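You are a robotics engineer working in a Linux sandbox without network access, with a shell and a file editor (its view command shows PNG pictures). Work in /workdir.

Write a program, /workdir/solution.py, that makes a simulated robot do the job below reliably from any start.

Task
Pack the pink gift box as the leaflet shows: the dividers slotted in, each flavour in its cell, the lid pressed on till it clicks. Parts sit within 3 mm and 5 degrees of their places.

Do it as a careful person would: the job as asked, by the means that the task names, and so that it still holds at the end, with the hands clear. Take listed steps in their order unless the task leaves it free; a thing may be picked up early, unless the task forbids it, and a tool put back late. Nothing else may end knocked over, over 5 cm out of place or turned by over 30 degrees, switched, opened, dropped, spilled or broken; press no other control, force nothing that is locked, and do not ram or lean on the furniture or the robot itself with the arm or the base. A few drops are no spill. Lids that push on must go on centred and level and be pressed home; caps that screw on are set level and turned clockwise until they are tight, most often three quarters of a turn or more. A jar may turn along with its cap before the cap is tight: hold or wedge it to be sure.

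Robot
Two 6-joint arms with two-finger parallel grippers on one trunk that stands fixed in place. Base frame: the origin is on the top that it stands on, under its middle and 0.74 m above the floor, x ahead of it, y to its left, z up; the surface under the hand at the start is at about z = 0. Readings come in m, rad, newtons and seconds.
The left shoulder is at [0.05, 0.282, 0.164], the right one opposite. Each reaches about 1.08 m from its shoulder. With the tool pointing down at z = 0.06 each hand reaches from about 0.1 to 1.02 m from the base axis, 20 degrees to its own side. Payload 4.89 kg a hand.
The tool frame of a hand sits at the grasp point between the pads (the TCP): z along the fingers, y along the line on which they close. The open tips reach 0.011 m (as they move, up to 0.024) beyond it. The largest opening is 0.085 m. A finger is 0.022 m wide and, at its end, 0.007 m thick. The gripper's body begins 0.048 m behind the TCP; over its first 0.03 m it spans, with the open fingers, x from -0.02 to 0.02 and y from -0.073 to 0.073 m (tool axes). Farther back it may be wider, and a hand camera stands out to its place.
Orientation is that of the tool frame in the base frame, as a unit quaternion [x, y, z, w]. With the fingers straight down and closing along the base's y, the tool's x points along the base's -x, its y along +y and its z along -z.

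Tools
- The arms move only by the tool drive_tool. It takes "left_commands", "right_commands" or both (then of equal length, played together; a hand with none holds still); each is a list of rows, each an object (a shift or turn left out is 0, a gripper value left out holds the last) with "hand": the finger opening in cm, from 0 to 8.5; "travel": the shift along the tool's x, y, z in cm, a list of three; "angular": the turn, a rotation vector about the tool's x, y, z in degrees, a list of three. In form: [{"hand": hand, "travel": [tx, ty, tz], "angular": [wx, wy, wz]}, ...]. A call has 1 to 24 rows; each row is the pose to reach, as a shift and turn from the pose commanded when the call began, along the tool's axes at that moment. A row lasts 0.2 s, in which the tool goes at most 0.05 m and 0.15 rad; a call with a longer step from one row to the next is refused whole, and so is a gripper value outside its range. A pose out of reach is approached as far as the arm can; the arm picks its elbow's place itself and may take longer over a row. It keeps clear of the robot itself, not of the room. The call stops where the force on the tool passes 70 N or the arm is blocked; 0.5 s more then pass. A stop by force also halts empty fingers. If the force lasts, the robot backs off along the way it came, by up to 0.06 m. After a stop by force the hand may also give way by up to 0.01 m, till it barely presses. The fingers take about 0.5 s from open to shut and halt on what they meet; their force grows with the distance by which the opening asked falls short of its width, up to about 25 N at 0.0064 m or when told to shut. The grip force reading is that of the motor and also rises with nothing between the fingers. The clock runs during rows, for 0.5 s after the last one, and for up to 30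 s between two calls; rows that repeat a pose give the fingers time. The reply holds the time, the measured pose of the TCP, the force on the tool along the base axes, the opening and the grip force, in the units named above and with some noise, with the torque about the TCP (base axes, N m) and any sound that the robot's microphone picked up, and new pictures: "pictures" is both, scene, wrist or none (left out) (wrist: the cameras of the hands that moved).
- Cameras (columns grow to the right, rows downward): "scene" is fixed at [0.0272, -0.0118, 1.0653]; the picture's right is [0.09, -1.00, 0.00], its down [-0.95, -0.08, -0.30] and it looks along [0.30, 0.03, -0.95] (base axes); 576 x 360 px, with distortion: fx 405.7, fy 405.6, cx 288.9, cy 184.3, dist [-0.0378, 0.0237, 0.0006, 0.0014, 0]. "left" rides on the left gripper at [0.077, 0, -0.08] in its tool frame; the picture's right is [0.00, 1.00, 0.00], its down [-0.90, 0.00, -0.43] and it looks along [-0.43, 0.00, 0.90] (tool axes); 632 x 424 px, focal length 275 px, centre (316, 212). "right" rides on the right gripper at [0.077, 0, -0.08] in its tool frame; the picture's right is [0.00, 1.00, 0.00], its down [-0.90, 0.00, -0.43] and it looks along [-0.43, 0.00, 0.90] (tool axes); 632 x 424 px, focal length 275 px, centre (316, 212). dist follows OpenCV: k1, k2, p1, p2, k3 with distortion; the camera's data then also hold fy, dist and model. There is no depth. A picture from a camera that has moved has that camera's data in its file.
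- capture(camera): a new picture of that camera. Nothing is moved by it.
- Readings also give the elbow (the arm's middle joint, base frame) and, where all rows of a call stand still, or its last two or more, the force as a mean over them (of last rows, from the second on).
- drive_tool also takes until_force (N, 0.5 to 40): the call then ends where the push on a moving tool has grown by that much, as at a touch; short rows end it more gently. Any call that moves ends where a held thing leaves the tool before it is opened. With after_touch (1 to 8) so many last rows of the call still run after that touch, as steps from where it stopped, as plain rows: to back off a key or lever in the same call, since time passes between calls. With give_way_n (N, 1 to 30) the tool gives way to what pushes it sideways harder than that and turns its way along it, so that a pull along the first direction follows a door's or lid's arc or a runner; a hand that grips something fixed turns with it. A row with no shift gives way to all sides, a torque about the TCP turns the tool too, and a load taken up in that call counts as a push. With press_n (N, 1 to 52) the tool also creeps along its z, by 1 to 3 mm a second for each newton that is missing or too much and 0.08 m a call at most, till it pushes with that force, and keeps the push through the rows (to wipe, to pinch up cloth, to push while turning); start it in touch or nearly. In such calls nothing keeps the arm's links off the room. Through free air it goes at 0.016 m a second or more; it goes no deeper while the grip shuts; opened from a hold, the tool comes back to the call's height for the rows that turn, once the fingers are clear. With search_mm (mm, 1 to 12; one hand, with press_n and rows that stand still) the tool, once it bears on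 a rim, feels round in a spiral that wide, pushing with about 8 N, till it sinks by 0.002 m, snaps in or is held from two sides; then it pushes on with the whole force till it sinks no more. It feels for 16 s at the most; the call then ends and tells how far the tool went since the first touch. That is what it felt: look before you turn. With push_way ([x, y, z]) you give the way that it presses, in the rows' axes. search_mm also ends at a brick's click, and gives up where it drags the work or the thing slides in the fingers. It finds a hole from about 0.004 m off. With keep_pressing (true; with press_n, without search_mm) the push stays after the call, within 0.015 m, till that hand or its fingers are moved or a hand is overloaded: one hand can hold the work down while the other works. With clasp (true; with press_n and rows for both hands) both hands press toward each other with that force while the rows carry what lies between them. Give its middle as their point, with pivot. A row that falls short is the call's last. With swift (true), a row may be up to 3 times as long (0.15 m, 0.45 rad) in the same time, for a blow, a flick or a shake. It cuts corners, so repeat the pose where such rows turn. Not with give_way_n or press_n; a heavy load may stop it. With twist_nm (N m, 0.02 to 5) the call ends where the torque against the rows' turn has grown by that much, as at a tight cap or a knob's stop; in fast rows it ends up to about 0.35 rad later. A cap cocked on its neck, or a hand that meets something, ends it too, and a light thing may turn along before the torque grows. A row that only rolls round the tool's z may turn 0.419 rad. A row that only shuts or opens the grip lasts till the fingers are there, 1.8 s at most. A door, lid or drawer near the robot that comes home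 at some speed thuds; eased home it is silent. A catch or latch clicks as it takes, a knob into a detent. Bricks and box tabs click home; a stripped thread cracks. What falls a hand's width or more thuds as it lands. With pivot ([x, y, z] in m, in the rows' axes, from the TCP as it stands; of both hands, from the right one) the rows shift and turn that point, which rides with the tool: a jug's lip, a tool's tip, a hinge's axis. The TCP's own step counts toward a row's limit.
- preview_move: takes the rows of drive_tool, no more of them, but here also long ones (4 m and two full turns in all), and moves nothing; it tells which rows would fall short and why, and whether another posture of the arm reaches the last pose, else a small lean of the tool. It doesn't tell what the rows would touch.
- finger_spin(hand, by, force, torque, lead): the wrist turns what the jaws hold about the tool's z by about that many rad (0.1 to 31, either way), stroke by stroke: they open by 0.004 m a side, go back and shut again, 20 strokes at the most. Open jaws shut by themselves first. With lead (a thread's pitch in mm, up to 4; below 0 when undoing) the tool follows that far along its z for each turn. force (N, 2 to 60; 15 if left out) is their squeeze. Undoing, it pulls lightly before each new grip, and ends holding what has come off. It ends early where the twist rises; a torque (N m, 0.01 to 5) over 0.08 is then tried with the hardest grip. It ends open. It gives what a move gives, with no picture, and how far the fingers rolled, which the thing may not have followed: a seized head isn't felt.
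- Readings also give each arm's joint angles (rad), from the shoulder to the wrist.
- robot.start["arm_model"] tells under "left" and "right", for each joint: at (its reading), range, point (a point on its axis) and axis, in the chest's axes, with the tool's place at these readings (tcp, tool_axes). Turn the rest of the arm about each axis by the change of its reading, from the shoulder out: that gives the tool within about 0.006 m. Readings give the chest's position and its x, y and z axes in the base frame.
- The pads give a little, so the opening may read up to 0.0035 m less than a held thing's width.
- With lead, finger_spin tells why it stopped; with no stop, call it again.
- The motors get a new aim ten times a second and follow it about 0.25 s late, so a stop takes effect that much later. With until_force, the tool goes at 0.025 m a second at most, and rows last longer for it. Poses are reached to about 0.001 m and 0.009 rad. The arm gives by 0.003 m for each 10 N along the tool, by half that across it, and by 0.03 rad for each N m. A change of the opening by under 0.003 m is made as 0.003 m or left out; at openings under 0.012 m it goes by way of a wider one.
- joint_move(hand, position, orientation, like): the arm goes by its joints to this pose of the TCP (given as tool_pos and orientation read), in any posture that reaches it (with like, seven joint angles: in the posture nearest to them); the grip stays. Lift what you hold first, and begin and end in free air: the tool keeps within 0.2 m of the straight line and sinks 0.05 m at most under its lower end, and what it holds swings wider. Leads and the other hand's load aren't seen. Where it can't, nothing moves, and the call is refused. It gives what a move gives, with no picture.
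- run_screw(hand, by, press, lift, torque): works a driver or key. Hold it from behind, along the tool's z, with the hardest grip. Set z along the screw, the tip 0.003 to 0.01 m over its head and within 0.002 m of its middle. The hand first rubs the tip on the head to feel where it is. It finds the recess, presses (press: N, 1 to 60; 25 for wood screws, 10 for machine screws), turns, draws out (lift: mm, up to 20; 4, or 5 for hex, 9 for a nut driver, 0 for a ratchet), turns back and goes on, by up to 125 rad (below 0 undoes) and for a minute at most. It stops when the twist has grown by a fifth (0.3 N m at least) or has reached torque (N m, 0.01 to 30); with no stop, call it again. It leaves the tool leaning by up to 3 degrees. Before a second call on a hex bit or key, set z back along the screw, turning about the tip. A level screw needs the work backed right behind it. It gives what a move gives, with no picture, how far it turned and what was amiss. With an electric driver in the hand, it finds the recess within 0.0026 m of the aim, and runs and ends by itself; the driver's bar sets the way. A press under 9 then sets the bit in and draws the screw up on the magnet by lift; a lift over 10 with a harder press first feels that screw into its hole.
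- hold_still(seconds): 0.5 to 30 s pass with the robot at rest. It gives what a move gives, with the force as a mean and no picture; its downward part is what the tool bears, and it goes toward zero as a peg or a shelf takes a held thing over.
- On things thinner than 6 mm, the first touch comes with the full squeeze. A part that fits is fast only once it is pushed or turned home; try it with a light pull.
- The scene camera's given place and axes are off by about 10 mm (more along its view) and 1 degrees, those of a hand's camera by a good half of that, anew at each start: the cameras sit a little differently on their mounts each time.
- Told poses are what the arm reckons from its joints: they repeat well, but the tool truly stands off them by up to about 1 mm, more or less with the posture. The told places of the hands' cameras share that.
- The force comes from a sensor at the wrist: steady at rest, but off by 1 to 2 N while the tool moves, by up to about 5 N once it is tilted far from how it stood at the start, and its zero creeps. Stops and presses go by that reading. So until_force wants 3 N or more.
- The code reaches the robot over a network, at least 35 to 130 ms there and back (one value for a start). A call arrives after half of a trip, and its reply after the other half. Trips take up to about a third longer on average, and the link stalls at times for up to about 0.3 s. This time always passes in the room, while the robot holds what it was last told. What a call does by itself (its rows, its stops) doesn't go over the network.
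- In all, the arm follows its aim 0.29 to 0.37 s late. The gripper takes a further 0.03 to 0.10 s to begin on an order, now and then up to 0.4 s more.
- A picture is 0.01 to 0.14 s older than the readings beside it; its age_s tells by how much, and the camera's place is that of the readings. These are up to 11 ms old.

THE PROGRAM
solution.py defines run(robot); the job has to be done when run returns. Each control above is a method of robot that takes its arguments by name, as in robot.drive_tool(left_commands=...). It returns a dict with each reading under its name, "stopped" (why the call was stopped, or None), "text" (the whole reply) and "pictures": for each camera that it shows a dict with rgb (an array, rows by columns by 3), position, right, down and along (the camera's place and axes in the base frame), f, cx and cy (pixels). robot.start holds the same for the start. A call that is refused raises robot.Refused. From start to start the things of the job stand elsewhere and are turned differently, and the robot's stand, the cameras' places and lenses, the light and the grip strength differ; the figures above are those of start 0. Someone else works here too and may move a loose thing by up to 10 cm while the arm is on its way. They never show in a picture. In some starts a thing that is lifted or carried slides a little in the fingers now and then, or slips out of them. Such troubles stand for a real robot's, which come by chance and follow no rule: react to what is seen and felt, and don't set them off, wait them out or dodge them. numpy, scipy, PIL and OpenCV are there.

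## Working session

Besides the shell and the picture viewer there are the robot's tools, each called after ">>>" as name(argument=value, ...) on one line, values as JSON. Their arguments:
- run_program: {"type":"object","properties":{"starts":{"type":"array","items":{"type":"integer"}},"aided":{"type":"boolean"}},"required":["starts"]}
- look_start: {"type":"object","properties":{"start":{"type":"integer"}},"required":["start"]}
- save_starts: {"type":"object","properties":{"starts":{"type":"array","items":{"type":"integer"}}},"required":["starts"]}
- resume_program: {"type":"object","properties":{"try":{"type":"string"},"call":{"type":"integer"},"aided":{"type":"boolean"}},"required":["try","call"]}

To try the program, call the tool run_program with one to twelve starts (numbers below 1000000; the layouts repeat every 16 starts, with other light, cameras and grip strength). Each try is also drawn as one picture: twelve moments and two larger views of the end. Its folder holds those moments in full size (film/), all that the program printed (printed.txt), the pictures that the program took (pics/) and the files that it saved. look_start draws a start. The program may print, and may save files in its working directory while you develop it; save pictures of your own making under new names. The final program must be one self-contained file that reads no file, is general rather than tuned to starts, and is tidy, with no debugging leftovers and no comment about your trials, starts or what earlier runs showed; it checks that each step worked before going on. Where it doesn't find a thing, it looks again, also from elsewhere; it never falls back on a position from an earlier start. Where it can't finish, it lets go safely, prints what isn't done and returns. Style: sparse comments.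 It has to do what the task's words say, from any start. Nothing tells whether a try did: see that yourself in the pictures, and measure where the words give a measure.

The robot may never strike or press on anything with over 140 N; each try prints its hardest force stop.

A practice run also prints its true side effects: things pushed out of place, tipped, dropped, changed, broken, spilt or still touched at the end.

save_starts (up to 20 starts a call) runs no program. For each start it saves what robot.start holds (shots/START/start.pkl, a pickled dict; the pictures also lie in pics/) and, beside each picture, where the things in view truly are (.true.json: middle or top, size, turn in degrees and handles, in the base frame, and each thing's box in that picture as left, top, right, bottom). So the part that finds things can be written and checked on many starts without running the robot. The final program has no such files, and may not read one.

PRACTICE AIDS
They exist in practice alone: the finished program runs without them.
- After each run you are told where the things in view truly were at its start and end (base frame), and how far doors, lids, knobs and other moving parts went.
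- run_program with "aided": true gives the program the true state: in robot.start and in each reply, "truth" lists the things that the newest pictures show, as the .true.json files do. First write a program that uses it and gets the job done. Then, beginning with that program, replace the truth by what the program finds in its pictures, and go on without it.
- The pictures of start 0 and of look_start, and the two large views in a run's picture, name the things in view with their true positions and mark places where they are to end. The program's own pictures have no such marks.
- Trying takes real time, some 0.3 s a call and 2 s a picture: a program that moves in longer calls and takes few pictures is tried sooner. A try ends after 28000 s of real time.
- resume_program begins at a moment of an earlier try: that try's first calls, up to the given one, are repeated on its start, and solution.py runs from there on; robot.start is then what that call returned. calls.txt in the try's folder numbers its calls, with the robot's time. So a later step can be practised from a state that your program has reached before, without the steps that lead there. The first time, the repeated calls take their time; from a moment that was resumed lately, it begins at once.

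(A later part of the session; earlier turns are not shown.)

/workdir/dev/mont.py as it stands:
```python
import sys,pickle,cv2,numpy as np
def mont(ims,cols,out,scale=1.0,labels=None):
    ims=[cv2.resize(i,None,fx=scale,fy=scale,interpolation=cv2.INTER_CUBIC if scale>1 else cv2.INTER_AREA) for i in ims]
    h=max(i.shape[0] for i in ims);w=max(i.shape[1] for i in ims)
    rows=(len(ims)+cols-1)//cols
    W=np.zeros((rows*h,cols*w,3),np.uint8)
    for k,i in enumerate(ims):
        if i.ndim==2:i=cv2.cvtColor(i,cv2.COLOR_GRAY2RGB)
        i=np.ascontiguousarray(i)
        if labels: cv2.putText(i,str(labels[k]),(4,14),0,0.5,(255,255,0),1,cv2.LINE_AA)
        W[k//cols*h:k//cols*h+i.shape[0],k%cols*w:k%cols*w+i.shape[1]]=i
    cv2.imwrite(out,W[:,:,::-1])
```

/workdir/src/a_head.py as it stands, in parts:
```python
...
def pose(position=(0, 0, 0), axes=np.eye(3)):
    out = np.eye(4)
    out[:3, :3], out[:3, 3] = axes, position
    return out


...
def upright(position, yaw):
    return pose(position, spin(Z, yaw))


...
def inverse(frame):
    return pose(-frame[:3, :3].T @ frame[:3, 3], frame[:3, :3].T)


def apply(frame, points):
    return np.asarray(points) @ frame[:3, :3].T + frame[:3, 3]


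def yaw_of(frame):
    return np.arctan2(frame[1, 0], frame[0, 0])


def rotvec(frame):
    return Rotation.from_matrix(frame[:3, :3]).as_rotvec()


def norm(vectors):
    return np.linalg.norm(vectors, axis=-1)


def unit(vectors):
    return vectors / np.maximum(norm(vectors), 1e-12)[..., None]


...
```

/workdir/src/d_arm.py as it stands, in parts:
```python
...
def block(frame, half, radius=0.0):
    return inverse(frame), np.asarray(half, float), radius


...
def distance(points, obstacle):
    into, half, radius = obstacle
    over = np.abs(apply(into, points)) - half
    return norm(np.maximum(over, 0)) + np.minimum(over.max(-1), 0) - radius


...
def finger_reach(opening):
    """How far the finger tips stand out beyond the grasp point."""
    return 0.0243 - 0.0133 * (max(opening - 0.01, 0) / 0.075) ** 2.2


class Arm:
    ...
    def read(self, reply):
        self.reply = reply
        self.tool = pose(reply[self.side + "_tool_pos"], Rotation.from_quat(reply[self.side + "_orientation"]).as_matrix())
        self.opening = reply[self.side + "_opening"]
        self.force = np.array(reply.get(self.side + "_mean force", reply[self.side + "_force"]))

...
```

```bash
cd /workdir; cat > dev/data.py <<'E'
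import pickle,glob,sys,numpy as np,cv2
sys.path.insert(0,'/workdir/dev')
from mont import mont
DIRS={int(d.split('start')[1]):d for d in sorted(glob.glob('/workdir/runs/00[567]_start*'))}
def load(s): return pickle.load(open(DIRS[s]+'/log.pkl','rb'))
E
python3 -c "
import sys;sys.path.insert(0,'dev')
from data import *
I=[];lab=[]
for s,n,k in [(8,'survey',0),(8,'white',1),(14,'survey',0),(14,'white',1),(29,'survey',1),(29,'teal',0)]:
    L,T=load(s)
    l=[l for l in L if n in l['name']][k]; I.append(l['pic']['rgb']); lab.append((s,n))
    if n!='survey': print([(t['name'],t['centre'],t['yaw'],t['tilt'],t['foot_top_z']) for t in T if 'divider' in t['name']])
mont(I,2,'pics/c.png',1,lab)
"
```

```text
[('short teal divider', [0.191, 0.035, 0.02], -65.0, 0, [0.0, 0.04]), ('long white divider', [0.28, -0.03, 0.02], -78.0, 0, [0.0, 0.04]), ('long white divider', [0.194, -0.121, 0.025], -77.0, 4, [0.0, 0.049]), ('divider rack', [0.251, -0.254, 0.01], -83.0, 0, [0.0, 0.02])]
[('long white divider', [0.129, -0.143, 0.02], 75.0, 0, [0.0, 0.04]), ('short teal divider', [0.194, -0.078, 0.02], 82.0, 0, [0.0, 0.04]), ('long white divider', [0.284, -0.195, 0.027], -31.0, 6, [0.0, 0.055]), ('divider rack', [0.278, -0.285, 0.01], -90.0, 0, [0.0, 0.02])]
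[('short teal divider', [0.157, -0.269, 0.025], 25.0, 6, [0.0, 0.051]), ('long white divider', [0.369, -0.135, 0.02], 156.0, 0, [0.0, 0.04]), ('long white divider', [0.386, -0.021, 0.02], -130.0, 0, [0.0, 0.04]), ('divider rack', [0.251, -0.292, 0.01], -75.0, 0, [0.0, 0.02])]
```

View /workdir/pics/c.png

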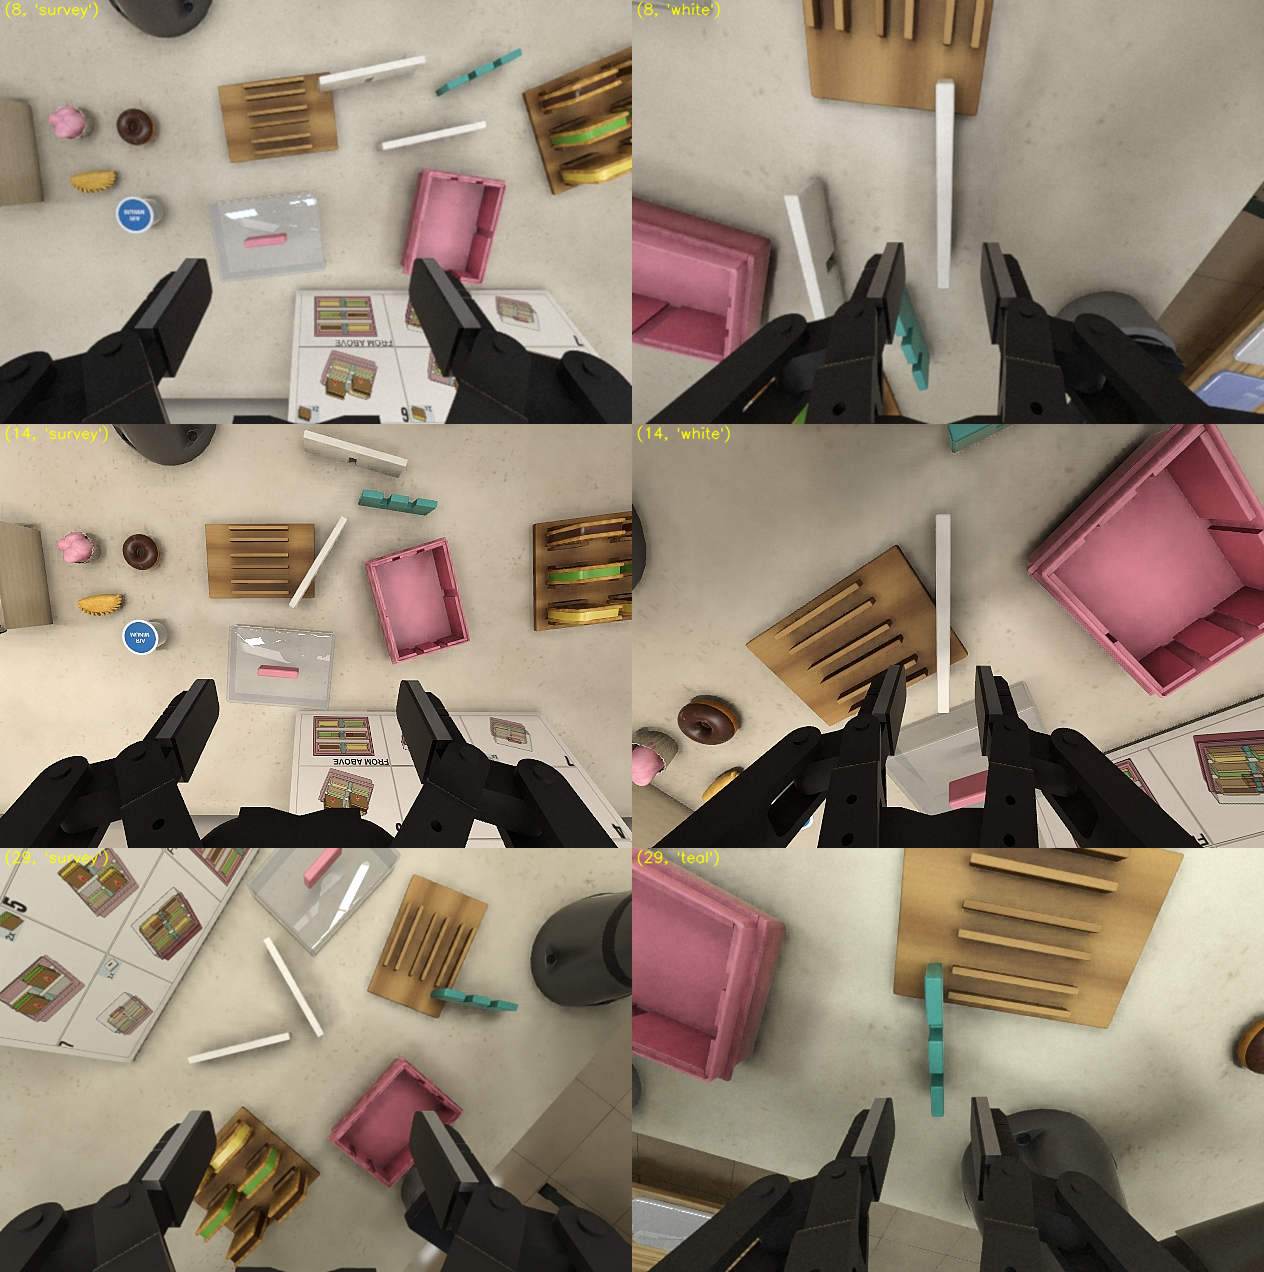

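```bash
cd /workdir/src; cat > c_see.py <<'E'
# ---------------------------------------------------------------- seeing

CAMERA_MOUNT = pose((0.077, 0, -0.08), np.c_[[0, 1, 0], [-0.9018, 0, -0.4321], [-0.4321, 0, 0.9018]])
TABLE_TINT = np.array([1.0, 0.96, 0.87], np.float32)
HUES = {"pink": (345, 18, 0.22), "teal": (176, 25, 0.22), "pandan": (102, 30, 0.22),
        "vanilla": (55, 11, 0.3), "biscuit": (31, 12, 0.36), "chocolate": (5, 21, 0.12)}


def ramp(value, low, high):
    return np.clip((value - low) / (high - low), 0, 1)


def sample(image, pixels):
    pixels = np.asarray(pixels, np.float32)
    grid = pixels.reshape(len(pixels), -1, 2)
    values = cv2.remap(image, grid, None, cv2.INTER_LINEAR, borderMode=cv2.BORDER_CONSTANT)
    return values.reshape(pixels.shape[:-1] + image.shape[2:])


def gripper_corners(opening):
    half, reach = opening / 2, finger_reach(opening)
    solids = [corners((-0.038, -0.04, -0.1), (0.038, 0.04, -0.066))]
    for side in ([1, 1, 1], [1, -1, 1]):
        pad = corners((-0.0115, half, reach - 0.04), (0.0115, half + 0.008, reach))
        link = corners((-0.014, half - 0.001, reach - 0.06), (0.014, half + 0.02, reach - 0.038))
        root = corners((-0.02, 0.008, -0.09), (0.02, 0.045 + 0.35 * half, -0.07))
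        solids += [np.vstack([pad, link]) * side, np.vstack([link, root]) * side]
    return solids


class Picture:
    """One picture of a hand camera, with its colours taken relative to the table's."""

    def __init__(self, arm, shot, tool, opening):
        self.arm, self.tool, self.opening = arm, tool, opening
        self.focal, self.middle = shot["f"], np.array([shot["cx"], shot["cy"]]) - 0.5
        rgb = cv2.GaussianBlur(shot["rgb"].astype(np.float32), (0, 0), 0.7)
        few = rgb[::4, ::4].reshape(-1, 3)
        pale = few[(few.min(1) > 0.62 * few.max(1)) & (few.max(1) > 0.5 * np.percentile(few.max(1), 90))]
        self.rgb = rgb / np.median(pale if len(pale) > 200 else few, 0) * TABLE_TINT
        self.covers = []
        self.maps = {}

    @property
    def camera(self):
        return self.tool @ self.arm.mount

    def project(self, points, camera=None):
        local = apply(inverse(self.camera if camera is None else camera), points)
        return self.middle + self.focal * local[..., :2] / np.maximum(local[..., 2:], 1e-3)

    def rays(self, pixels):
        flat = (pixels - self.middle) / self.focal
        return np.concatenate([flat, np.ones_like(flat[..., :1])], -1) @ self.camera[:3, :3].T

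    def colour(self, name):
        """How much each pixel looks like the named stuff, from 0 to 1."""
        if name not in self.maps:
            hue, strength, light = cv2.split(cv2.cvtColor(self.rgb, cv2.COLOR_RGB2HSV))
            if name == "white":
                likeness = ramp(strength, 0.3, 0.2) * ramp(light, 0.3, 0.45)
            else:
                middle, spread, least = HUES[name]
                off = np.abs((hue - middle + 180) % 360 - 180)
                likeness = ramp(off, spread + 3, spread - 3) * ramp(strength, least - 0.06, least + 0.06) * ramp(light, 0.08, 0.14)
                if name == "chocolate":
                    likeness *= ramp(light, 0.8, 0.6) * ramp(strength, 0.75, 0.6)
            self.maps[name] = likeness.astype(np.float32)
        return self.maps[name]

    def open_view(self, covers=()):
        """1 where neither the gripper nor one of the covers (corner points) is in the way."""
        mask = np.ones(self.rgb.shape[:2], np.uint8)
        for points in [apply(self.tool, solid) for solid in gripper_corners(self.opening)] + self.covers + list(covers):
            outline = cv2.convexHull(np.clip(self.project(points), -5000, 5000).round().astype(np.int32))
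            cv2.fillConvexPoly(mask, outline, 0)
        margin = 5 if self.arm.calibrated else 41
        return cv2.erode(mask, np.ones((margin, margin), np.uint8)).astype(np.float32)

    def edges(self, shape, frame, mask):
        """Points on the shape's visible edges, their outward picture normals, and the block on either side."""
        points = apply(frame, shape.points)
        pixels = self.project(points)
        along = self.project(points + 0.001 * shape.tangents @ frame[:3, :3].T) - pixels
        normals = unit(along) @ [[0, 1], [-1, 0]]
        eye = apply(inverse(frame), self.camera[:3, 3])
        (a, a_face, a_far), (b, b_face, b_far) = (
            shape.cast(eye, self.rays(pixels + side * normals) @ frame[:3, :3]) for side in (-0.6, 0.6))
        depth = apply(inverse(self.camera), points)[:, 2]
        swap = (shape.rank[b] > shape.rank[a]) | ((shape.rank[b] == shape.rank[a]) & (b_face == 2) & (a_face != 2))
        normals[swap] *= -1
        inner, outer, face = np.where(swap, b, a), np.where(swap, a, b), np.where(swap, b_face, a_face)
        differ = (shape.stuff[a] != shape.stuff[b]) | (shape.creased & (a_face != b_face) & (face == 2))
        seen = (np.abs(np.minimum(a_far, b_far) - depth) < 0.003) | (np.minimum(a_far, b_far) > depth)
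        keep = differ & seen & (sample(mask, pixels) > 0.99) & (norm(along) > 0.25 * self.focal * 0.001 / np.abs(depth))
        return shape.points[keep], pixels[keep], normals[keep], shape.stuff[inner[keep]], face[keep], shape.stuff[outer[keep]]

    def snap_to_edges(self, shape, frame, mask, reach):
        """For each visible edge point: where the picture shows it along its normal, and how clearly."""
        points, pixels, normals, stuff, face, beyond = self.edges(shape, frame, mask)
        if not len(points):
            return points, pixels, normals, np.zeros(0)
        offsets = np.arange(-reach - 2.5, reach + 2.6, 0.5)
        lines = pixels[:, None] + offsets[:, None] * normals[:, None]
        sideways = (normals @ [[0, 1], [-1, 0]])[:, None]
        profile = np.mean([sample(self.rgb, lines + step * sideways) for step in (-2, -1, 0, 1, 2)], 0)
        change = profile[:, 6:-4] - profile[:, 4:-6]
        slope = norm(change)
        fits = sample(mask, lines)[:, 10:] * sample(mask, lines)[:, :-10]
        for name in set(stuff):
            mine = stuff == name
            like = sample(self.colour(name), lines[mine])
            inside, outside = np.maximum(like[:, :-10], like[:, 2:-8]), np.minimum(like[:, 10:], like[:, 8:-2])
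            if name == "white":
                top = (face[mine] == 2)[:, None]
                fits[mine] *= inside * np.where(top & (change[mine][..., 2] > 0), 0.25, 1)
            else:
                fits[mine] *= np.where((beyond[mine] == name)[:, None], inside, ramp(inside - outside, 0, 0.6))
        merit = fits * slope / (slope + shape.contrast)
        at = np.argmax(merit * (1 - 0.3 * (offsets[5:-5] / reach) ** 2), 1)
        rows = np.arange(len(at))
        clear = merit[rows, at]
        for _ in range(3):
            at = np.clip(at, 1, slope.shape[1] - 2)
            at = at - 1 + np.argmax([slope[rows, at - 1], slope[rows, at], slope[rows, at + 1]], 0)
        clear *= (at > 0) & (at < slope.shape[1] - 1)
        at = np.clip(at, 1, slope.shape[1] - 2)
        before, peak, after = (slope[rows, at + step] for step in (-1, 0, 1))
        fine = np.clip(0.5 * (after - before) / np.maximum(2 * peak - before - after, 1e-6), -1, 1)
        return points, pixels + (offsets[5:-5][at] + 0.5 * fine)[:, None] * normals, normals, clear


def nudge(change):
    return pose(change[:3], Rotation.from_rotvec(change[3:6]).as_matrix())


def fit(shape, frame, pictures, slack, reaches=(8, 5, 3, 2, 2), covers=(), calibrate=False):
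    """Moves the frame till the shape's edges lie on those in the pictures.

    slack holds the expected error along and about the frame's axes. With calibrate the camera's mount is
    solved too. Returns the frame and the share of visible edge points that were found where they belong.
    """
    spread = np.r_[slack, np.array([0.008] * 3 + [0.012] * 3) * calibrate]
    free = np.flatnonzero(spread)
    change, start, arm = np.zeros(12), frame, pictures[0].arm
    mount = arm.mount
    masks = [picture.open_view(covers) for picture in pictures]
    for reach in reaches:
        found = [picture.snap_to_edges(shape, frame, mask, reach) for picture, mask in zip(pictures, masks)]
        clear = np.concatenate([edge[3] for edge in found])
        if len(clear) < 12:
            return start, 0.0

        def misses(trial):
            moved, lens = start @ nudge(trial), nudge(trial[6:])
            return np.concatenate([
                np.sum((picture.project(apply(moved, points), picture.tool @ mount @ lens if calibrate else None)
                        - pixels) * normals, 1) for picture, (points, pixels, normals, _) in zip(pictures, found)])

        miss = misses(change)
        slopes = np.stack([(misses(change + 1e-5 * np.eye(12)[i]) - miss) / 1e-5 for i in free], 1)
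        step = np.zeros(len(free))
        for scale in (reach, reach / 2, reach / 3, reach / 4, reach / 4):
            weights = clear ** 2 / (1 + ((miss + slopes @ step) / scale) ** 2) ** 2
            step = -np.linalg.solve(slopes.T * weights @ slopes + np.diag(spread[free] ** -2.0),
                                    slopes.T @ (weights * miss) + change[free] / spread[free] ** 2)
        change[free] += step
        frame = start @ nudge(change)
        if calibrate:
            arm.mount = mount @ nudge(change[6:])
    fit.last = (found, miss + slopes @ step, clear, slopes, weights)  #DBG
    return frame, float(np.mean(ramp(clear, 0.15, 0.45) * ramp(np.abs(miss + slopes @ step), 1.6, 0.8)))


E
cat > b_shapes.py <<'E'
# ---------------------------------------------------------------- the parts

def corners(low, high):
    return np.array(list(itertools.product(*zip(low, high))))


def slab(length, width, bottom, top, stuff, x=0.0, y=0.0):
    return (x - length / 2, y - width / 2, bottom), (x + length / 2, y + width / 2, top), stuff


class Shape:
    """A part as a union of blocks; x runs along it and z points up from the middle of its foot."""

    def __init__(self, blocks, spacing=0.003, creased=False, contrast=0.06):
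        self.low, self.high = (np.array([item[i] for item in blocks]) for i in (0, 1))
        names = [item[2] for item in blocks]
        self.stuff = np.array(names + [""])
        self.rank = np.array([len(names) - names.index(name) for name in names] + [0])
        self.creased, self.contrast = creased, contrast
        self.size = self.high.max(0) - self.low.min(0)
        self.corners = corners(self.low.min(0), self.high.max(0))
        points, tangents = [], []
        for low, high in zip(self.low, self.high):
            for a, b in itertools.combinations(corners(low, high), 2):
                if np.count_nonzero(b - a) == 1 and norm(b - a) > 0.006:
                    along = unit(b - a)
                    count = max(3, round(norm(b - a) / spacing))
                    points += list(np.linspace(a + 0.003 * along, b - 0.003 * along, count))
                    tangents += [along] * count
        self.points, self.tangents = np.array(points), np.array(tangents)

    def cast(self, eye, rays):
        """The first block that each ray meets (-1 for none), the axis of the face it meets, and how far off."""
        rays = np.where(np.abs(rays) < 1e-9, 1e-9, rays)[:, None]
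        first, second = (self.low - eye) / rays, (self.high - eye) / rays
        entry = np.minimum(first, second)
        far = np.where((entry.max(2) < np.maximum(first, second).min(2)) & (entry.max(2) > 0), entry.max(2), np.inf)
        hit, rows = far.argmin(1), np.arange(len(far))
        return np.where(np.isfinite(far.min(1)), hit, -1), entry[rows, hit].argmax(1), far.min(1)


BOX = Shape([slab(0.158, 0.117, 0.042, 0.046, "pink"), slab(0.164, 0.123, 0.033, 0.036, "pink"),
             slab(0.156, 0.115, 0, 0.044, "pink")], spacing=0.005)


E
cd ..; cat > dev/v.py <<'E'
import sys,types,time; sys.path.insert(0,'/workdir/dev')
from data import *
import os
for f in ['a_head','b_shapes','c_see','c_find','d_arm']:
    if os.path.exists(f'/workdir/src/{f}.py'): exec(compile(open(f'/workdir/src/{f}.py').read(),f,'exec'))
np.set_printoptions(precision=2,suppress=True,linewidth=160)
def tframe(t): return upright([*t['centre'][:2],t['foot_top_z'][0]],np.radians(t['yaw']))
def pics(s,cal=None):
    L,T=load(s); arms={k:types.SimpleNamespace(mount=CAMERA_MOUNT.copy(),calibrated=False,side=k) for k in('left','right')}
    if cal:
        for k in arms: arms[k].mount=cal[s,k][0]; arms[k].calibrated=True
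    P=[]
    for l in L:
        p=Picture(arms[l['side']],l['pic'],l['tool'],l['opening']); p.name=l['name']; p.raw=l['pic']['rgb']; P.append(p)
    return arms,P,T
def draw(p,items,k=2,mask=True):
    im=cv2.resize(p.raw,None,fx=k,fy=k,interpolation=cv2.INTER_CUBIC)
    m=p.open_view()
    if mask:
        for c in cv2.findContours(cv2.resize(m,None,fx=k,fy=k).astype(np.uint8),cv2.RETR_LIST,cv2.CHAIN_APPROX_NONE)[0]: cv2.polylines(im,[c],True,(0,160,255),1)
    for sh,F in items:
        for px in p.edges(sh,F,m)[1]: cv2.circle(im,tuple((((px+0.5)*k-0.5)*16).round().astype(int)),16,(0,0,255),-1,cv2.LINE_AA,4)
    return im
E
cat > dev/cal.py <<'E'
from v import *
cal={}
for s in DIRS:
    arms,P,T=pics(s); B=tframe([t for t in T if 'pink' in t['name']][0])
    for k,a in arms.items():
        V=[p for p in P if p.arm is a and p.name=='box']; t=time.time()
        F,q=fit(BOX,B,V,[.02,.02,0,0,0,.1],(24,14,8,4),calibrate=True); a.calibrated=True
        F,q=fit(BOX,F,V,[.02,.02,0,0,0,.1],(4,3,2),calibrate=True)
        d=inverse(CAMERA_MOUNT)@a.mount; r=fit.last[1][fit.last[2]>.3]
        print(s,k[0],len(V),round(q,2),'box',(F[:2,3]-B[:2,3])*1000,round(np.degrees(yaw_of(inverse(B)@F)),2),'mount',(a.mount-CAMERA_MOUNT)[:3,3]*1000,np.degrees(rotvec(d)),'rms',round(1.48*np.median(abs(r)),2),round(time.time()-t,1))
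        cal[s,k]=(a.mount,F)
pickle.dump(cal,open('/workdir/dev/cal.pkl','wb'))
E
cd dev; python3 cal.py
```

```text
1 l 3 0.84 box [-0.14  0.39] 0.7 mount [ -3.09   4.44 -15.45] [ 0.56 -0.16 -0.1 ] rms 0.44 0.1
1 r 2 0.84 box [-0.27  0.45] 0.69 mount [-0.33  0.69 -4.1 ] [ 0.73 -0.51 -0.24] rms 0.51 0.1
13 l 3 0.82 box [-0.27 -0.16] 1.11 mount [-11.72   0.32  -1.28] [ 1.57 -0.1  -0.05] rms 0.47 0.1
13 r 3 0.79 box [-0.44 -0.45] 0.92 mount [-2.7  -2.28 -0.47] [ 2.31 -0.15 -0.04] rms 0.65 0.1
0 l 4 0.89 box [-0.23 -0.33] -0.03 mount [-4.18  0.73 -2.52] [ 1.22 -0.13 -0.06] rms 0.54 0.1
0 r 4 0.89 box [-0.71 -0.37] -0.47 mount [ 0.9  0.5 -2.7] [ 0.3  -0.28 -0.14] rms 0.54 0.1
10 l 4 0.92 box [-0.64  0.44] 0.15 mount [-5.12 -7.55 -5.18] [ 1.35 -0.04  0.05] rms 0.45 0.1
10 r 4 0.82 box [-0.26  0.3 ] 1.1 mount [  0.8    4.14 -14.25] [ 1.24 -0.5  -0.28] rms 0.69 0.1
11 l 4 0.87 box [-0.77  0.08] 0.28 mount [-1.59 -2.64 -3.85] [ 1.4  -0.38 -0.15] rms 0.5 0.1
11 r 4 0.81 box [ 0.35 -0.17] 0.71 mount [-5.84  9.16 -6.37] [ 1.02 -0.29 -0.27] rms 0.56 0.1
12 l 4 0.88 box [ 0.65 -0.12] -0.55 mount [  2.7   -4.16 -12.5 ] [ 1.45 -0.39 -0.13] rms 0.39 0.1
12 r 4 0.88 box [0.65 0.75] -0.39 mount [ 2.95  2.28 -5.71] [ 0.07 -0.29 -0.16] rms 0.49 0.1
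2 l 4 0.72 box [-0.13  0.28] 0.4 mount [-10.3    1.52  -2.89] [ 1.51 -0.16 -0.08] rms 0.55 0.1
2 r 4 0.89 box [ 0.02 -0.2 ] -0.24 mount [ 4.32 -4.44 -8.28] [ 1.67 -0.05  0.  ] rms 0.4 0.1
3 l 4 0.81 box [-1.7  -0.01] -0.12 mount [-10.27   3.69  -0.52] [ 0.76  0.01 -0.03] rms 0.63 0.1
3 r 4 0.78 box [0.3  0.66] -0.61 mount [-7.51  2.39  8.72] [-0.1   0.16  0.05] rms 0.53 0.1
4 l 4 0.74 box [-1.32 -0.2 ] 0.2 mount [-3.66  0.72 -7.56] [ 0.46 -0.57 -0.35] rms 0.73 0.1
4 r 4 0.8 box [-0.34  0.53] -0.77 mount [-3.2  -5.41 -0.83] [ 0.97 -0.    0.02] rms 0.59 0.1
5 l 4 0.81 box [0.23 0.09] -0.43 mount [ -1.61   0.09 -11.31] [ 1.58 -0.49 -0.28] rms 0.73 0.1
5 r 4 0.78 box [-0.16  0.38] -0.33 mount [-1.18  0.51 -6.12] [ 1.64 -0.15 -0.09] rms 0.52 0.1
6 l 4 0.84 box [-0.39  0.01] -0.65 mount [-2.06  2.74 -5.39] [ 1.35 -0.08 -0.05] rms 0.48 0.1
6 r 4 0.8 box [-1.01 -0.14] -0.28 mount [-3.86 -2.34 -0.23] [ 0.69 -0.2  -0.02] rms 0.49 0.1
7 l 3 0.94 box [1.04 0.38] -0.34 mount [  4.84  -3.82 -16.79] [0.67 0.6  0.33] rms 0.42 0.1
7 r 4 0.75 box [0.1  0.26] -0.9 mount [-9.71 -3.28 -3.89] [1.98 0.93 0.45] rms 0.56 0.1
8 l 4 0.89 box [-0.08  0.22] -0.73 mount [ -0.56  -4.97 -14.44] [1.22 0.46 0.27] rms 0.52 0.1
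8 r 4 0.84 box [-0.12  0.19] -0.03 mount [-2.92  3.21 -8.19] [ 0.24 -0.25 -0.16] rms 0.58 0.1
9 l 4 0.74 box [0.21 0.48] 0.33 mount [-11.08   2.05  -5.91] [ 2.1  -0.69 -0.38] rms 0.72 0.1
9 r 3 0.91 box [0.4  0.36] -0.35 mount [-10.13   0.08  -0.71] [ 0.96 -0.07 -0.04] rms 0.46 0.1
14 l 4 0.81 box [ 0.34 -0.17] 0.62 mount [-11.34   9.48  -8.02] [ 1.3  -0.35 -0.22] rms 0.54 0.1
14 r 4 0.86 box [-0.38  0.34] 0.24 mount [  2.41   3.54 -20.92] [ 0.5  -0.29 -0.23] rms 0.47 0.1
15 l 4 0.74 box [ 0.07 -0.16] 0.26 mount [-8.47  7.29 -5.08] [ 1.28 -0.16 -0.11] rms 0.44 0.1
15 r 4 0.85 box [-1.16 -0.04] 0.25 mount [-1.12 -1.54 -9.28] [1.18 0.22 0.15] rms 0.55 0.1
17 l 4 0.87 box [-0.53  0.06] 0.69 mount [-4.29  7.47 -9.88] [ 1.75 -0.37 -0.24] rms 0.63 0.1
17 r 3 0.8 box [-1.46 -0.21] 0.55 mount [  1.18   1.4  -12.79] [ 0.61 -0.47 -0.23] rms 0.71 0.1
29 l 4 0.77 box [-0.98 -0.47] 1.03 mount [ -4.94   7.26 -10.46] [ 1.38  0.05 -0.01] rms 0.63 0.1
29 r 4 0.82 box [-0.67 -0.73] 0.98 mount [-2.18  1.97 -9.97] [ 0.66 -0.69 -0.35] rms 0.71 0.1
```

```bash
cd /workdir/dev; cat > ba.py <<'E'
from v import *
from scipy.optimize import least_squares
cal=pickle.load(open('cal.pkl','rb')); out={}
sift=cv2.SIFT_create(1500,contrastThreshold=0.015); bf=cv2.BFMatcher()
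for s in DIRS:
    arms,P,T=pics(s,cal); B=tframe([t for t in T if 'pink' in t['name']][0])
    for k,a in arms.items():
        V=[p for p in P if p.arm is a]
        for p in V:
            kp,p.des=sift.detectAndCompute(cv2.cvtColor(p.raw,cv2.COLOR_RGB2GRAY),cv2.erode(p.open_view(),np.ones((15,15))).astype(np.uint8))
            p.px=np.array([q.pt for q in kp])-0.25
        M=[]
        for i,j in itertools.combinations(range(len(V)),2):
            for m,n in bf.knnMatch(V[i].des,V[j].des,k=2):
                if m.distance<0.72*n.distance: M.append((i,j,*V[i].px[m.queryIdx],*V[j].px[m.trainIdx]))
        M=np.array(M); I,J=M[:,0].astype(int),M[:,1].astype(int); tools=np.array([p.tool for p in V])
        d1=unit(np.c_[(M[:,2:4]-p.middle)/p.focal,np.ones(len(M))]); d2=unit(np.c_[(M[:,4:6]-p.middle)/p.focal,np.ones(len(M))])
        def tri(x):
            C=tools@CAMERA_MOUNT@nudge(x); A=np.einsum('nij,nj->ni',C[I,:3,:3],d1); Bv=np.einsum('nij,nj->ni',C[J,:3,:3],d2)
            w=C[J,:3,3]-C[I,:3,3]; n=np.cross(A,Bv); nn=norm(n)
            t1=np.sum(np.cross(w,Bv)*n,1)/nn**2; t2=np.sum(np.cross(w,A)*n,1)/nn**2
            X=(C[I,:3,3]+t1[:,None]*A+C[J,:3,3]+t2[:,None]*Bv)/2; sc=275/np.hypot(t1,t2)
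            return np.sum(w*n,1)/nn*sc,X[:,2]*sc*nn*0.7,X,nn,t1
        x=np.zeros(6)
        for thr in (16,5,2.5,2):
            e,z,Xp,nn,t1=tri(x); g=(abs(e)<thr)&(nn>0.15)&(t1>0.08)&(t1<0.9)
            tb=g&(abs(Xp[:,2])<(0.015 if thr>4 else 0.003))&(abs(z)<thr)&(thr<10)
            for t in T:
                if 'leaflet' in t['name'] or 'rack' in t['name'] or 'gift' in t['name']:
                    tb&=distance(Xp,block(tframe(t),np.r_[np.array(t['size'][:2])/2,1]))>0.01
            x=least_squares(lambda x:np.r_[tri(x)[0][g],tri(x)[1][tb]],x,loss='cauchy',f_scale=thr/4,x_scale=0.01).x
        a.mount=CAMERA_MOUNT@nudge(x)
        F,q=fit(BOX,B,[p for p in V if p.name=='box'],[.02,.02,0,0,0,.1],(6,4,3,2))
        print(s,k[0],g.sum(),tb.sum(),'rms',round(1.48*np.median(abs(e[g])),2),'mount',(a.mount-CAMERA_MOUNT)[:3,3]*1000,np.degrees(x[3:]),'box',(F[:2,3]-B[:2,3])*1000,round(np.degrees(yaw_of(inverse(B)@F)),2),round(q,2))
        out[s,k]=(a.mount,F)
pickle.dump(out,open('ref.pkl','wb'))
E
time python3 ba.py | head -20
```

```text
1 l 302 11 rms 0.42 mount [ 0.19  4.55 -5.05] [-0.48 -0.    0.07] box [-0.01  0.13] 0.74 0.38
1 r 202 12 rms 0.28 mount [0.86 1.15 0.41] [ 0.46 -0.54  0.18] box [-0.69 -0.23] 0.25 0.6
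13 l 192 69 rms 0.33 mount [-7.92 -1.45  6.31] [0.4  0.43 0.39] box [-0.34 -0.24] 0.46 0.43
13 r 100 6 rms 0.27 mount [2.12 0.6  7.4 ] [ 0.92 -0.54  0.17] box [ 0.35 -0.99] 0.53 0.48
0 l 671 81 rms 0.28 mount [-0.87  0.01  4.54] [ 0.34 -0.29  0.18] box [ 0.5  -0.61] -0.41 0.44
0 r 554 58 rms 0.39 mount [4.5  1.9  4.41] [-0.79 -0.41 -0.33] box [-0.43 -0.35] -0.39 0.46
10 l 279 35 rms 0.4 mount [-2.93 -8.69  1.11] [ 0.71 -0.01  0.12] box [-0.7   0.24] 0.1 0.56
10 r 172 24 rms 0.34 mount [ 4.14  4.36 -6.42] [ 0.15 -0.35  0.55] box [-0.36 -0.  ] 0.41 0.47
11 l 306 25 rms 0.4 mount [ 2.74 -2.05  4.96] [ 0.06 -0.77 -0.11] box [-0.54  0.04] 0.53 0.39
11 r 554 39 rms 0.3 mount [-1.97  8.81  0.39] [-0.06  0.01  0.06] box [ 0.29 -0.61] 0.43 0.48
12 l 457 120 rms 0.28 mount [ 6.35 -4.63 -4.75] [ 0.34 -0.62 -0.17] box [ 0.62 -0.33] -0.77 0.54
12 r 358 37 rms 0.25 mount [ 1.4   2.14 -2.74] [ 0.6  -0.3  -0.05] box [1.22 0.6 ] -0.48 0.47
2 l 274 46 rms 0.33 mount [-6.36  3.26  5.18] [ 0.21 -0.56  0.42] box [-0.02  0.15] -0.19 0.48
2 r 255 54 rms 0.35 mount [ 6.29 -5.76 -0.65] [ 0.88  0.01 -0.06] box [0.1  0.55] -0.09 0.56
3 l 318 53 rms 0.26 mount [-10.34   5.11   5.67] [ 0.72 -0.38  0.19] box [-1.19 -0.36] -0.56 0.41
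3 r 395 8 rms 0.39 mount [-6.53  2.25 13.65] [-0.33  0.11 -0.17] box [0.32 0.28] -0.44 0.4
4 l 230 31 rms 0.43 mount [-3.5   0.82 -1.48] [ 0.27 -0.68  0.1 ] box [-0.62 -0.08] -0.53 0.46
4 r 230 23 rms 0.26 mount [-0.2  -5.38  6.91] [-0.05 -0.07 -0.46] box [-0.17  0.72] -0.28 0.42
5 l 347 60 rms 0.28 mount [ 0.9  -2.64 -3.42] [ 0.69  0.07 -0.4 ] box [0.42 0.05] -0.06 0.5
5 r 419 27 rms 0.28 mount [1.94 0.19 1.22] [ 0.66 -0.15 -0.16] box [-0.18 -0.33] -0.15 0.5
real	0m45.099s
user	0m59.880s
sys	0m1.791s
```

```bash
cd /workdir/dev; [ -f ref.pkl ] || python3 ba.py >/dev/null; cat > t1.py <<'E'
from v import *
ref=pickle.load(open('ref.pkl','rb'))
arms,P,T=pics(14,ref)
V=[p for p in P if p.name=='box' and p.arm.side=='left']
a=draw(V[0],[(BOX,ref[14,'left'][1])],3)[150:950,450:1500]; b=draw(V[1],[(BOX,ref[14,'left'][1])],3)[150:950,450:1500]
mont([a,b],2,'../pics/c.png',0.9)
E
python3 t1.py
```

```text
(no output)
```

View /workdir/pics/c.png

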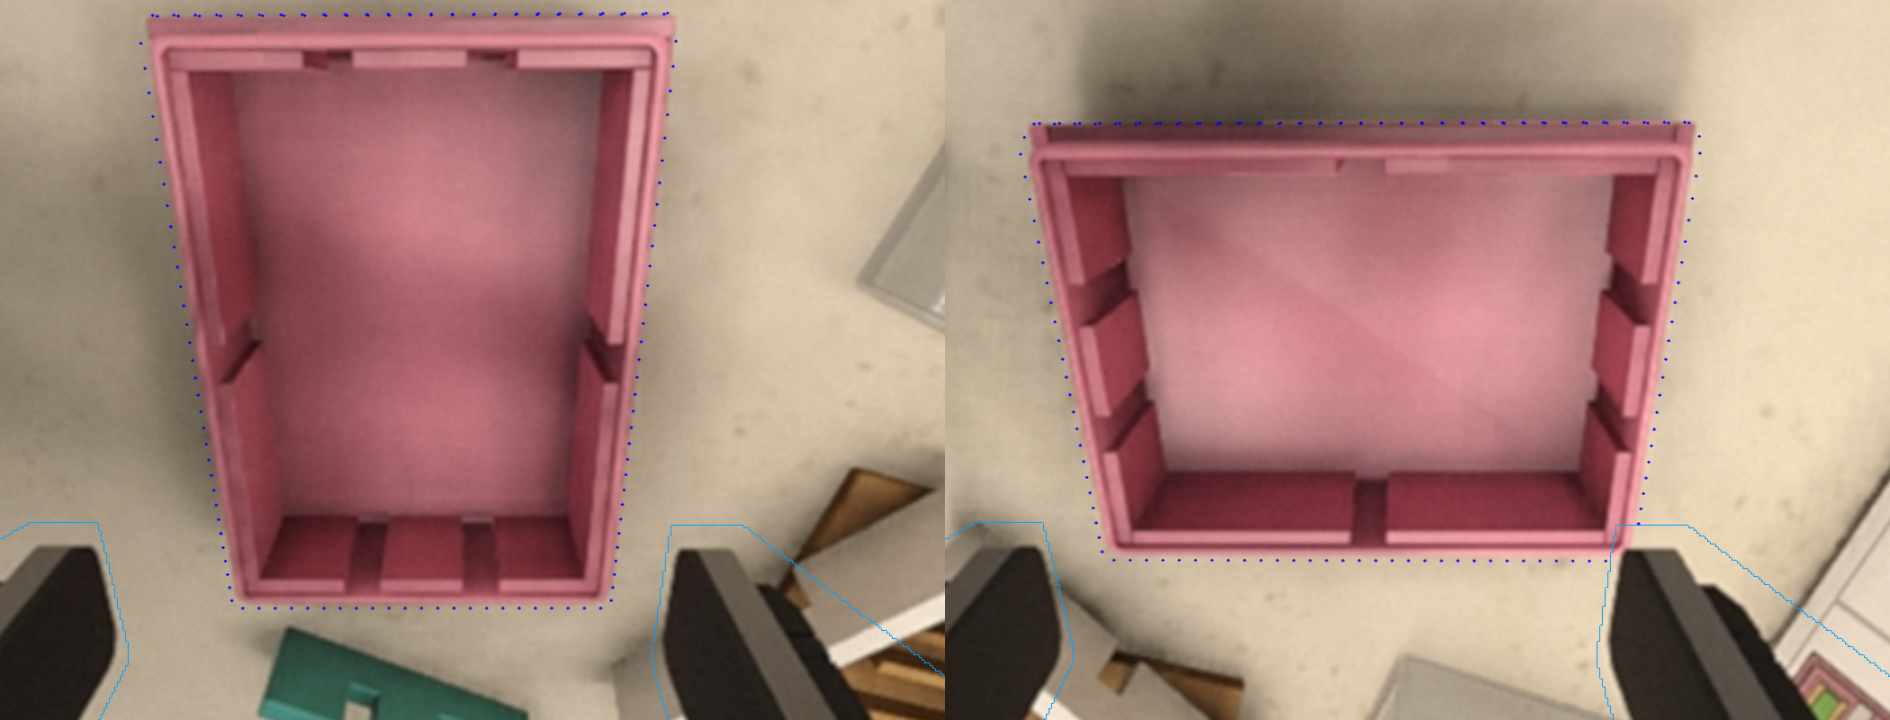

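```bash
cd /workdir/dev; cat > dims.py <<'E'
from v import *
ref=pickle.load(open('ref.pkl','rb'))
D={s:pics(s,ref) for s in DIRS}
def solve(make,d0,sets,slack,iters=4,prior=0.002,reach=(5,3,2)):
    """sets: list of [frame, pictures]; joint Gauss-Newton over dims, poses marginalised"""
    d=np.array(d0,float); n=len(d)
    for it in range(iters):
        sh=make(d); H=np.eye(n)/prior**2; g=(d-d0)/prior**2; qs=[];rs=[]
        alts=[make(d+1e-6*e) for e in np.eye(n)]
        if any(len(a.points)!=len(sh.points) for a in alts): d=d+3e-6; sh=make(d); alts=[make(d+1e-6*e) for e in np.eye(n)]
        key={tuple(p):i for i,p in enumerate(sh.points)}
        for S in sets:
            F,q=fit(sh,S[0],S[1],slack,reach); qs.append(q)
            if q<0.1: continue
            S[0]=F
            found,r,clear,Jp,w=fit.last; J=[]
            for p,(pts,px,nm,_) in zip(S[1],found):
                idx=[key[tuple(x)] for x in pts]
                J.append(np.stack([np.sum((p.project(apply(F,a.points[idx]))-p.project(apply(F,pts)))*nm,1)/1e-6 for a in alts],1) if idx else np.zeros((0,n)))
            J=np.vstack(J); w=clear**2/(1+(r/1.0)**2)**2; sl=np.array(slack); A=np.linalg.inv(Jp.T*w@Jp+np.diag(sl[sl>0]**-2.0))
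            Jr=J-Jp@(A@(Jp.T*w@J)); H+=Jr.T*w@Jr; g+=Jr.T@(w*r); rs+=list(r[clear>.3])
        d=d-np.linalg.solve(H,g); print(d*1000,'q',np.percentile(qs,[0,10,50]),'rms',round(1.48*np.median(np.abs(rs)),2))
    return d
if __name__=='__main__':
    sets=[[ref[s,k][1],[p for p in D[s][1] if p.arm.side==k]] for s in DIRS for k in('left','right')]
    mk=lambda d:Shape([slab(d[0],d[1],d[2]-0.003,d[2],'pink'),slab(d[3],d[4],d[5],d[6],'pink'),slab(d[7],d[8],0,0.042,'pink')],spacing=0.005)
    solve(mk,[.156,.115,.0455,.164,.123,.033,.036,.154,.113],sets,[.02,.02,0,0,0,.1],6,0.0003)
E
python3 dims.py; cat > t1.py <<'E'
from v import *
ref=pickle.load(open('ref.pkl','rb'))
arms,P,T=pics(0,ref)
L=pickle.load(open('/workdir/runs/003_start0/log.pkl','rb'))
def tool(pc):
    C=pose(pc['position'],np.c_[pc['right'],pc['down'],pc['along']]); return C@inverse(CAMERA_MOUNT)
B=ref[0,'right'][1]
def rect(p,F,z,k=6,hx=.09,hy=.07):
    xs=np.arange(-hx,hx,0.001/k); ys=np.arange(hy,-hy,-0.001/k)
    G=np.stack([*np.meshgrid(xs,ys),np.full((len(ys),len(xs)),z)],-1)
    im=cv2.remap(p.raw,p.project(apply(F,G)).astype(np.float32),None,cv2.INTER_CUBIC)
    for x in np.arange(-hx,hx,0.01):
        for y in np.arange(-hy,hy,0.01): cv2.drawMarker(im,(round((x+hx)*1000*k),round((hy-y)*1000*k)),(0,255,255) if abs(x)>1e-6 and abs(y)>1e-6 else (255,255,0),cv2.MARKER_CROSS,5)
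    return im
pc=L[2][2]['pictures']['right']; p=Picture(arms['right'],pc,tool(pc),0.085); p.raw=pc['rgb']
im=rect(p,B,0.041,9); cv2.imwrite('../pics/c.png',np.clip(im[:700,:,::-1]*1.4,0,255))
E
python3 t1.py
```

```text
[155.7  114.47  45.43 164.02 122.97  32.82  34.51 153.92 112.72] q [0.46 0.6  0.69] rms 0.72
[155.72 114.31  45.19 164.02 122.97  32.69  33.69 153.86 112.57] q [0.55 0.68 0.75] rms 0.64
[155.84 114.27  44.9  164.03 122.96  32.58  33.28 153.83 112.49] q [0.59 0.7  0.76] rms 0.63
[155.99 114.2   44.6  164.05 122.94  32.52  33.07 153.81 112.45] q [0.6  0.72 0.77] rms 0.64
[156.15 114.01  44.27 164.06 122.93  32.5   32.94 153.8  112.44] q [0.62 0.73 0.78] rms 0.66
[156.23 113.59  44.02 164.06 122.92  32.48  32.87 153.79 112.45] q [0.64 0.74 0.8 ] rms 0.65[ WARN:0@0.624] global loadsave.cpp:1063 imwrite_ Unsupported depth image for selected encoder is fallbacked to CV_8U.
```

View /workdir/pics/c.png

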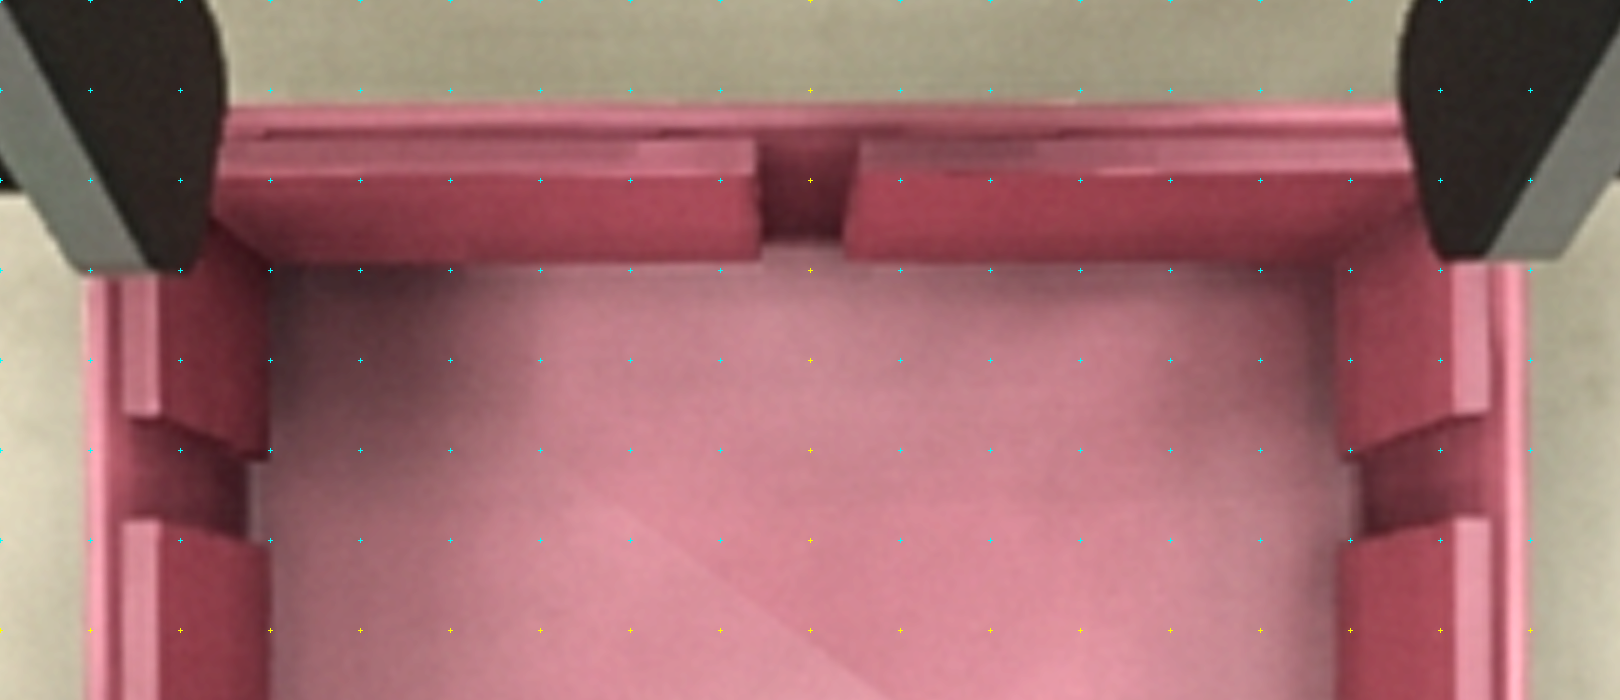

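```bash
cd /workdir/dev; cat > dims2.py <<'E'
from dims import *
sets=[[ref[s,p.arm.side][1],[p]] for s in DIRS for p in D[s][1] if p.name in('box','survey')]
mk=lambda d:Shape([slab(d[0],d[1],d[2]-0.004,d[2],'pink'),slab(d[3],d[4],d[5],d[6],'pink'),slab(d[7],d[8],0,0.031,'pink')],spacing=0.005)
solve(mk,[.156,.114,.044,.164,.123,.030,.033,.154,.112],sets,[.02,.02,0,0,0,.1],6,0.001)
def T_(s,n): return [t for t in D[s][2] if n in t['name']]
def near(s,t,k): return [p for p in D[s][1] if p.arm.side==k and (p.name==t['name'] or p.name=='box')]
print('teal')
sets=[[tframe(t),near(s,t,k)] for s in DIRS for t in T_(s,'teal') for k in('left','right') if t['tilt']==0]
mk=lambda d:Shape([slab(d[0],d[1],0,d[3],'teal')]+[slab(b-a,d[1],d[3]-.002,d[2],'teal',(a+b)/2) for a,b in((-d[0]/2,-d[4]-d[5]/2),(-d[4]+d[5]/2,d[4]-d[5]/2),(d[4]+d[5]/2,d[0]/2))])
solve(mk,[.108,.01,.04,.02,.0185,.0116],sets,[.02,.02,0,0,0,.1],3,0.001)
print('white')
sets=[[tframe(t),near(s,t,k)] for s in DIRS for t in T_(s,'white') for k in('left','right') if t['tilt']==0]
mk=lambda d:Shape([slab(d[0],d[1],0,d[2],'white')],creased=True,contrast=0.02)
solve(mk,[.149,.01,.04],sets,[.02,.02,0,0,0,.1],3,0.001)
print('handle')
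sets=[[tframe(t),[p for p in D[s][1] if p.arm.side=='right']] for s in DIRS for t in T_(s,'clear')]
mk=lambda d:Shape([slab(d[0],d[1],d[2],d[3],'pink')])
solve(mk,[.06,.01,.04,.063],sets,[.02,.02,0,0,0,.1],3,0.001)
E
python3 dims2.py; cat > t1.py <<'E'
from v import *
ref=pickle.load(open('ref.pkl','rb'))
I=[]
for s in (14,0,3):
  arms,P,T=pics(s,ref)
  for p in [p for p in P if 'filled' in p.name][:2]:
    it=[(Shape([slab(.058,.013,.001,.06,'pandan'),slab(.061,.0045,0,.061,'biscuit',y=.00875),slab(.061,.0045,0,.061,'biscuit',y=-.00875)]),tframe(t)) for t in T if t['name']==p.name]
    I.append(draw(p,it,3)[330:1100,600:1300])
mont(I[:4],4,'../pics/c.png',0.66)
E
python3 t1.py
```

```text
[155.78 114.16  43.81 163.39 122.47  31.88  33.52 153.5  112.03] q [0.56 0.71 0.85] rms 0.48
[155.   113.81  44.02 163.17 122.24  32.65  33.58 153.42 111.93] q [0.56 0.74 0.87] rms 0.42
[154.53 113.41  44.23 163.   122.18  32.95  33.38 153.39 111.98] q [0.54 0.76 0.89] rms 0.39
[154.27 113.05  44.4  162.83 122.19  32.97  33.17 153.36 112.07] q [0.54 0.75 0.89] rms 0.37
[154.12 112.78  44.53 162.7  122.22  32.91  33.02 153.33 112.16] q [0.55 0.75 0.89] rms 0.37
[154.   112.57  44.66 162.57 122.23  32.86  32.92 153.3  112.21] q [0.55 0.74 0.89] rms 0.37
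teal
[107.38   9.53  39.63  19.44  18.5   11.84] q [0.   0.63 0.75] rms 0.7
[107.08   9.32  39.42  19.06  18.51  11.99] q [0.   0.78 0.91] rms 0.57
[106.94   9.2   39.33  18.91  18.52  12.09] q [0.   0.8  0.94] rms 0.47
white
[148.53   9.74  39.58] q [0.52 0.74 0.81] rms 0.64
[148.25   9.63  39.42] q [0.52 0.75 0.88] rms 0.47
[148.1    9.59  39.35] q [0.5  0.74 0.89] rms 0.44
handle
[59.06 10.27 40.19 62.62] q [0.61 0.66 0.78] rms 0.58
[58.67 10.49 40.31 62.33] q [0.66 0.73 0.83] rms 0.54
[58.47 10.69 40.37 62.12] q [0.65 0.75 0.87] rms 0.51
```

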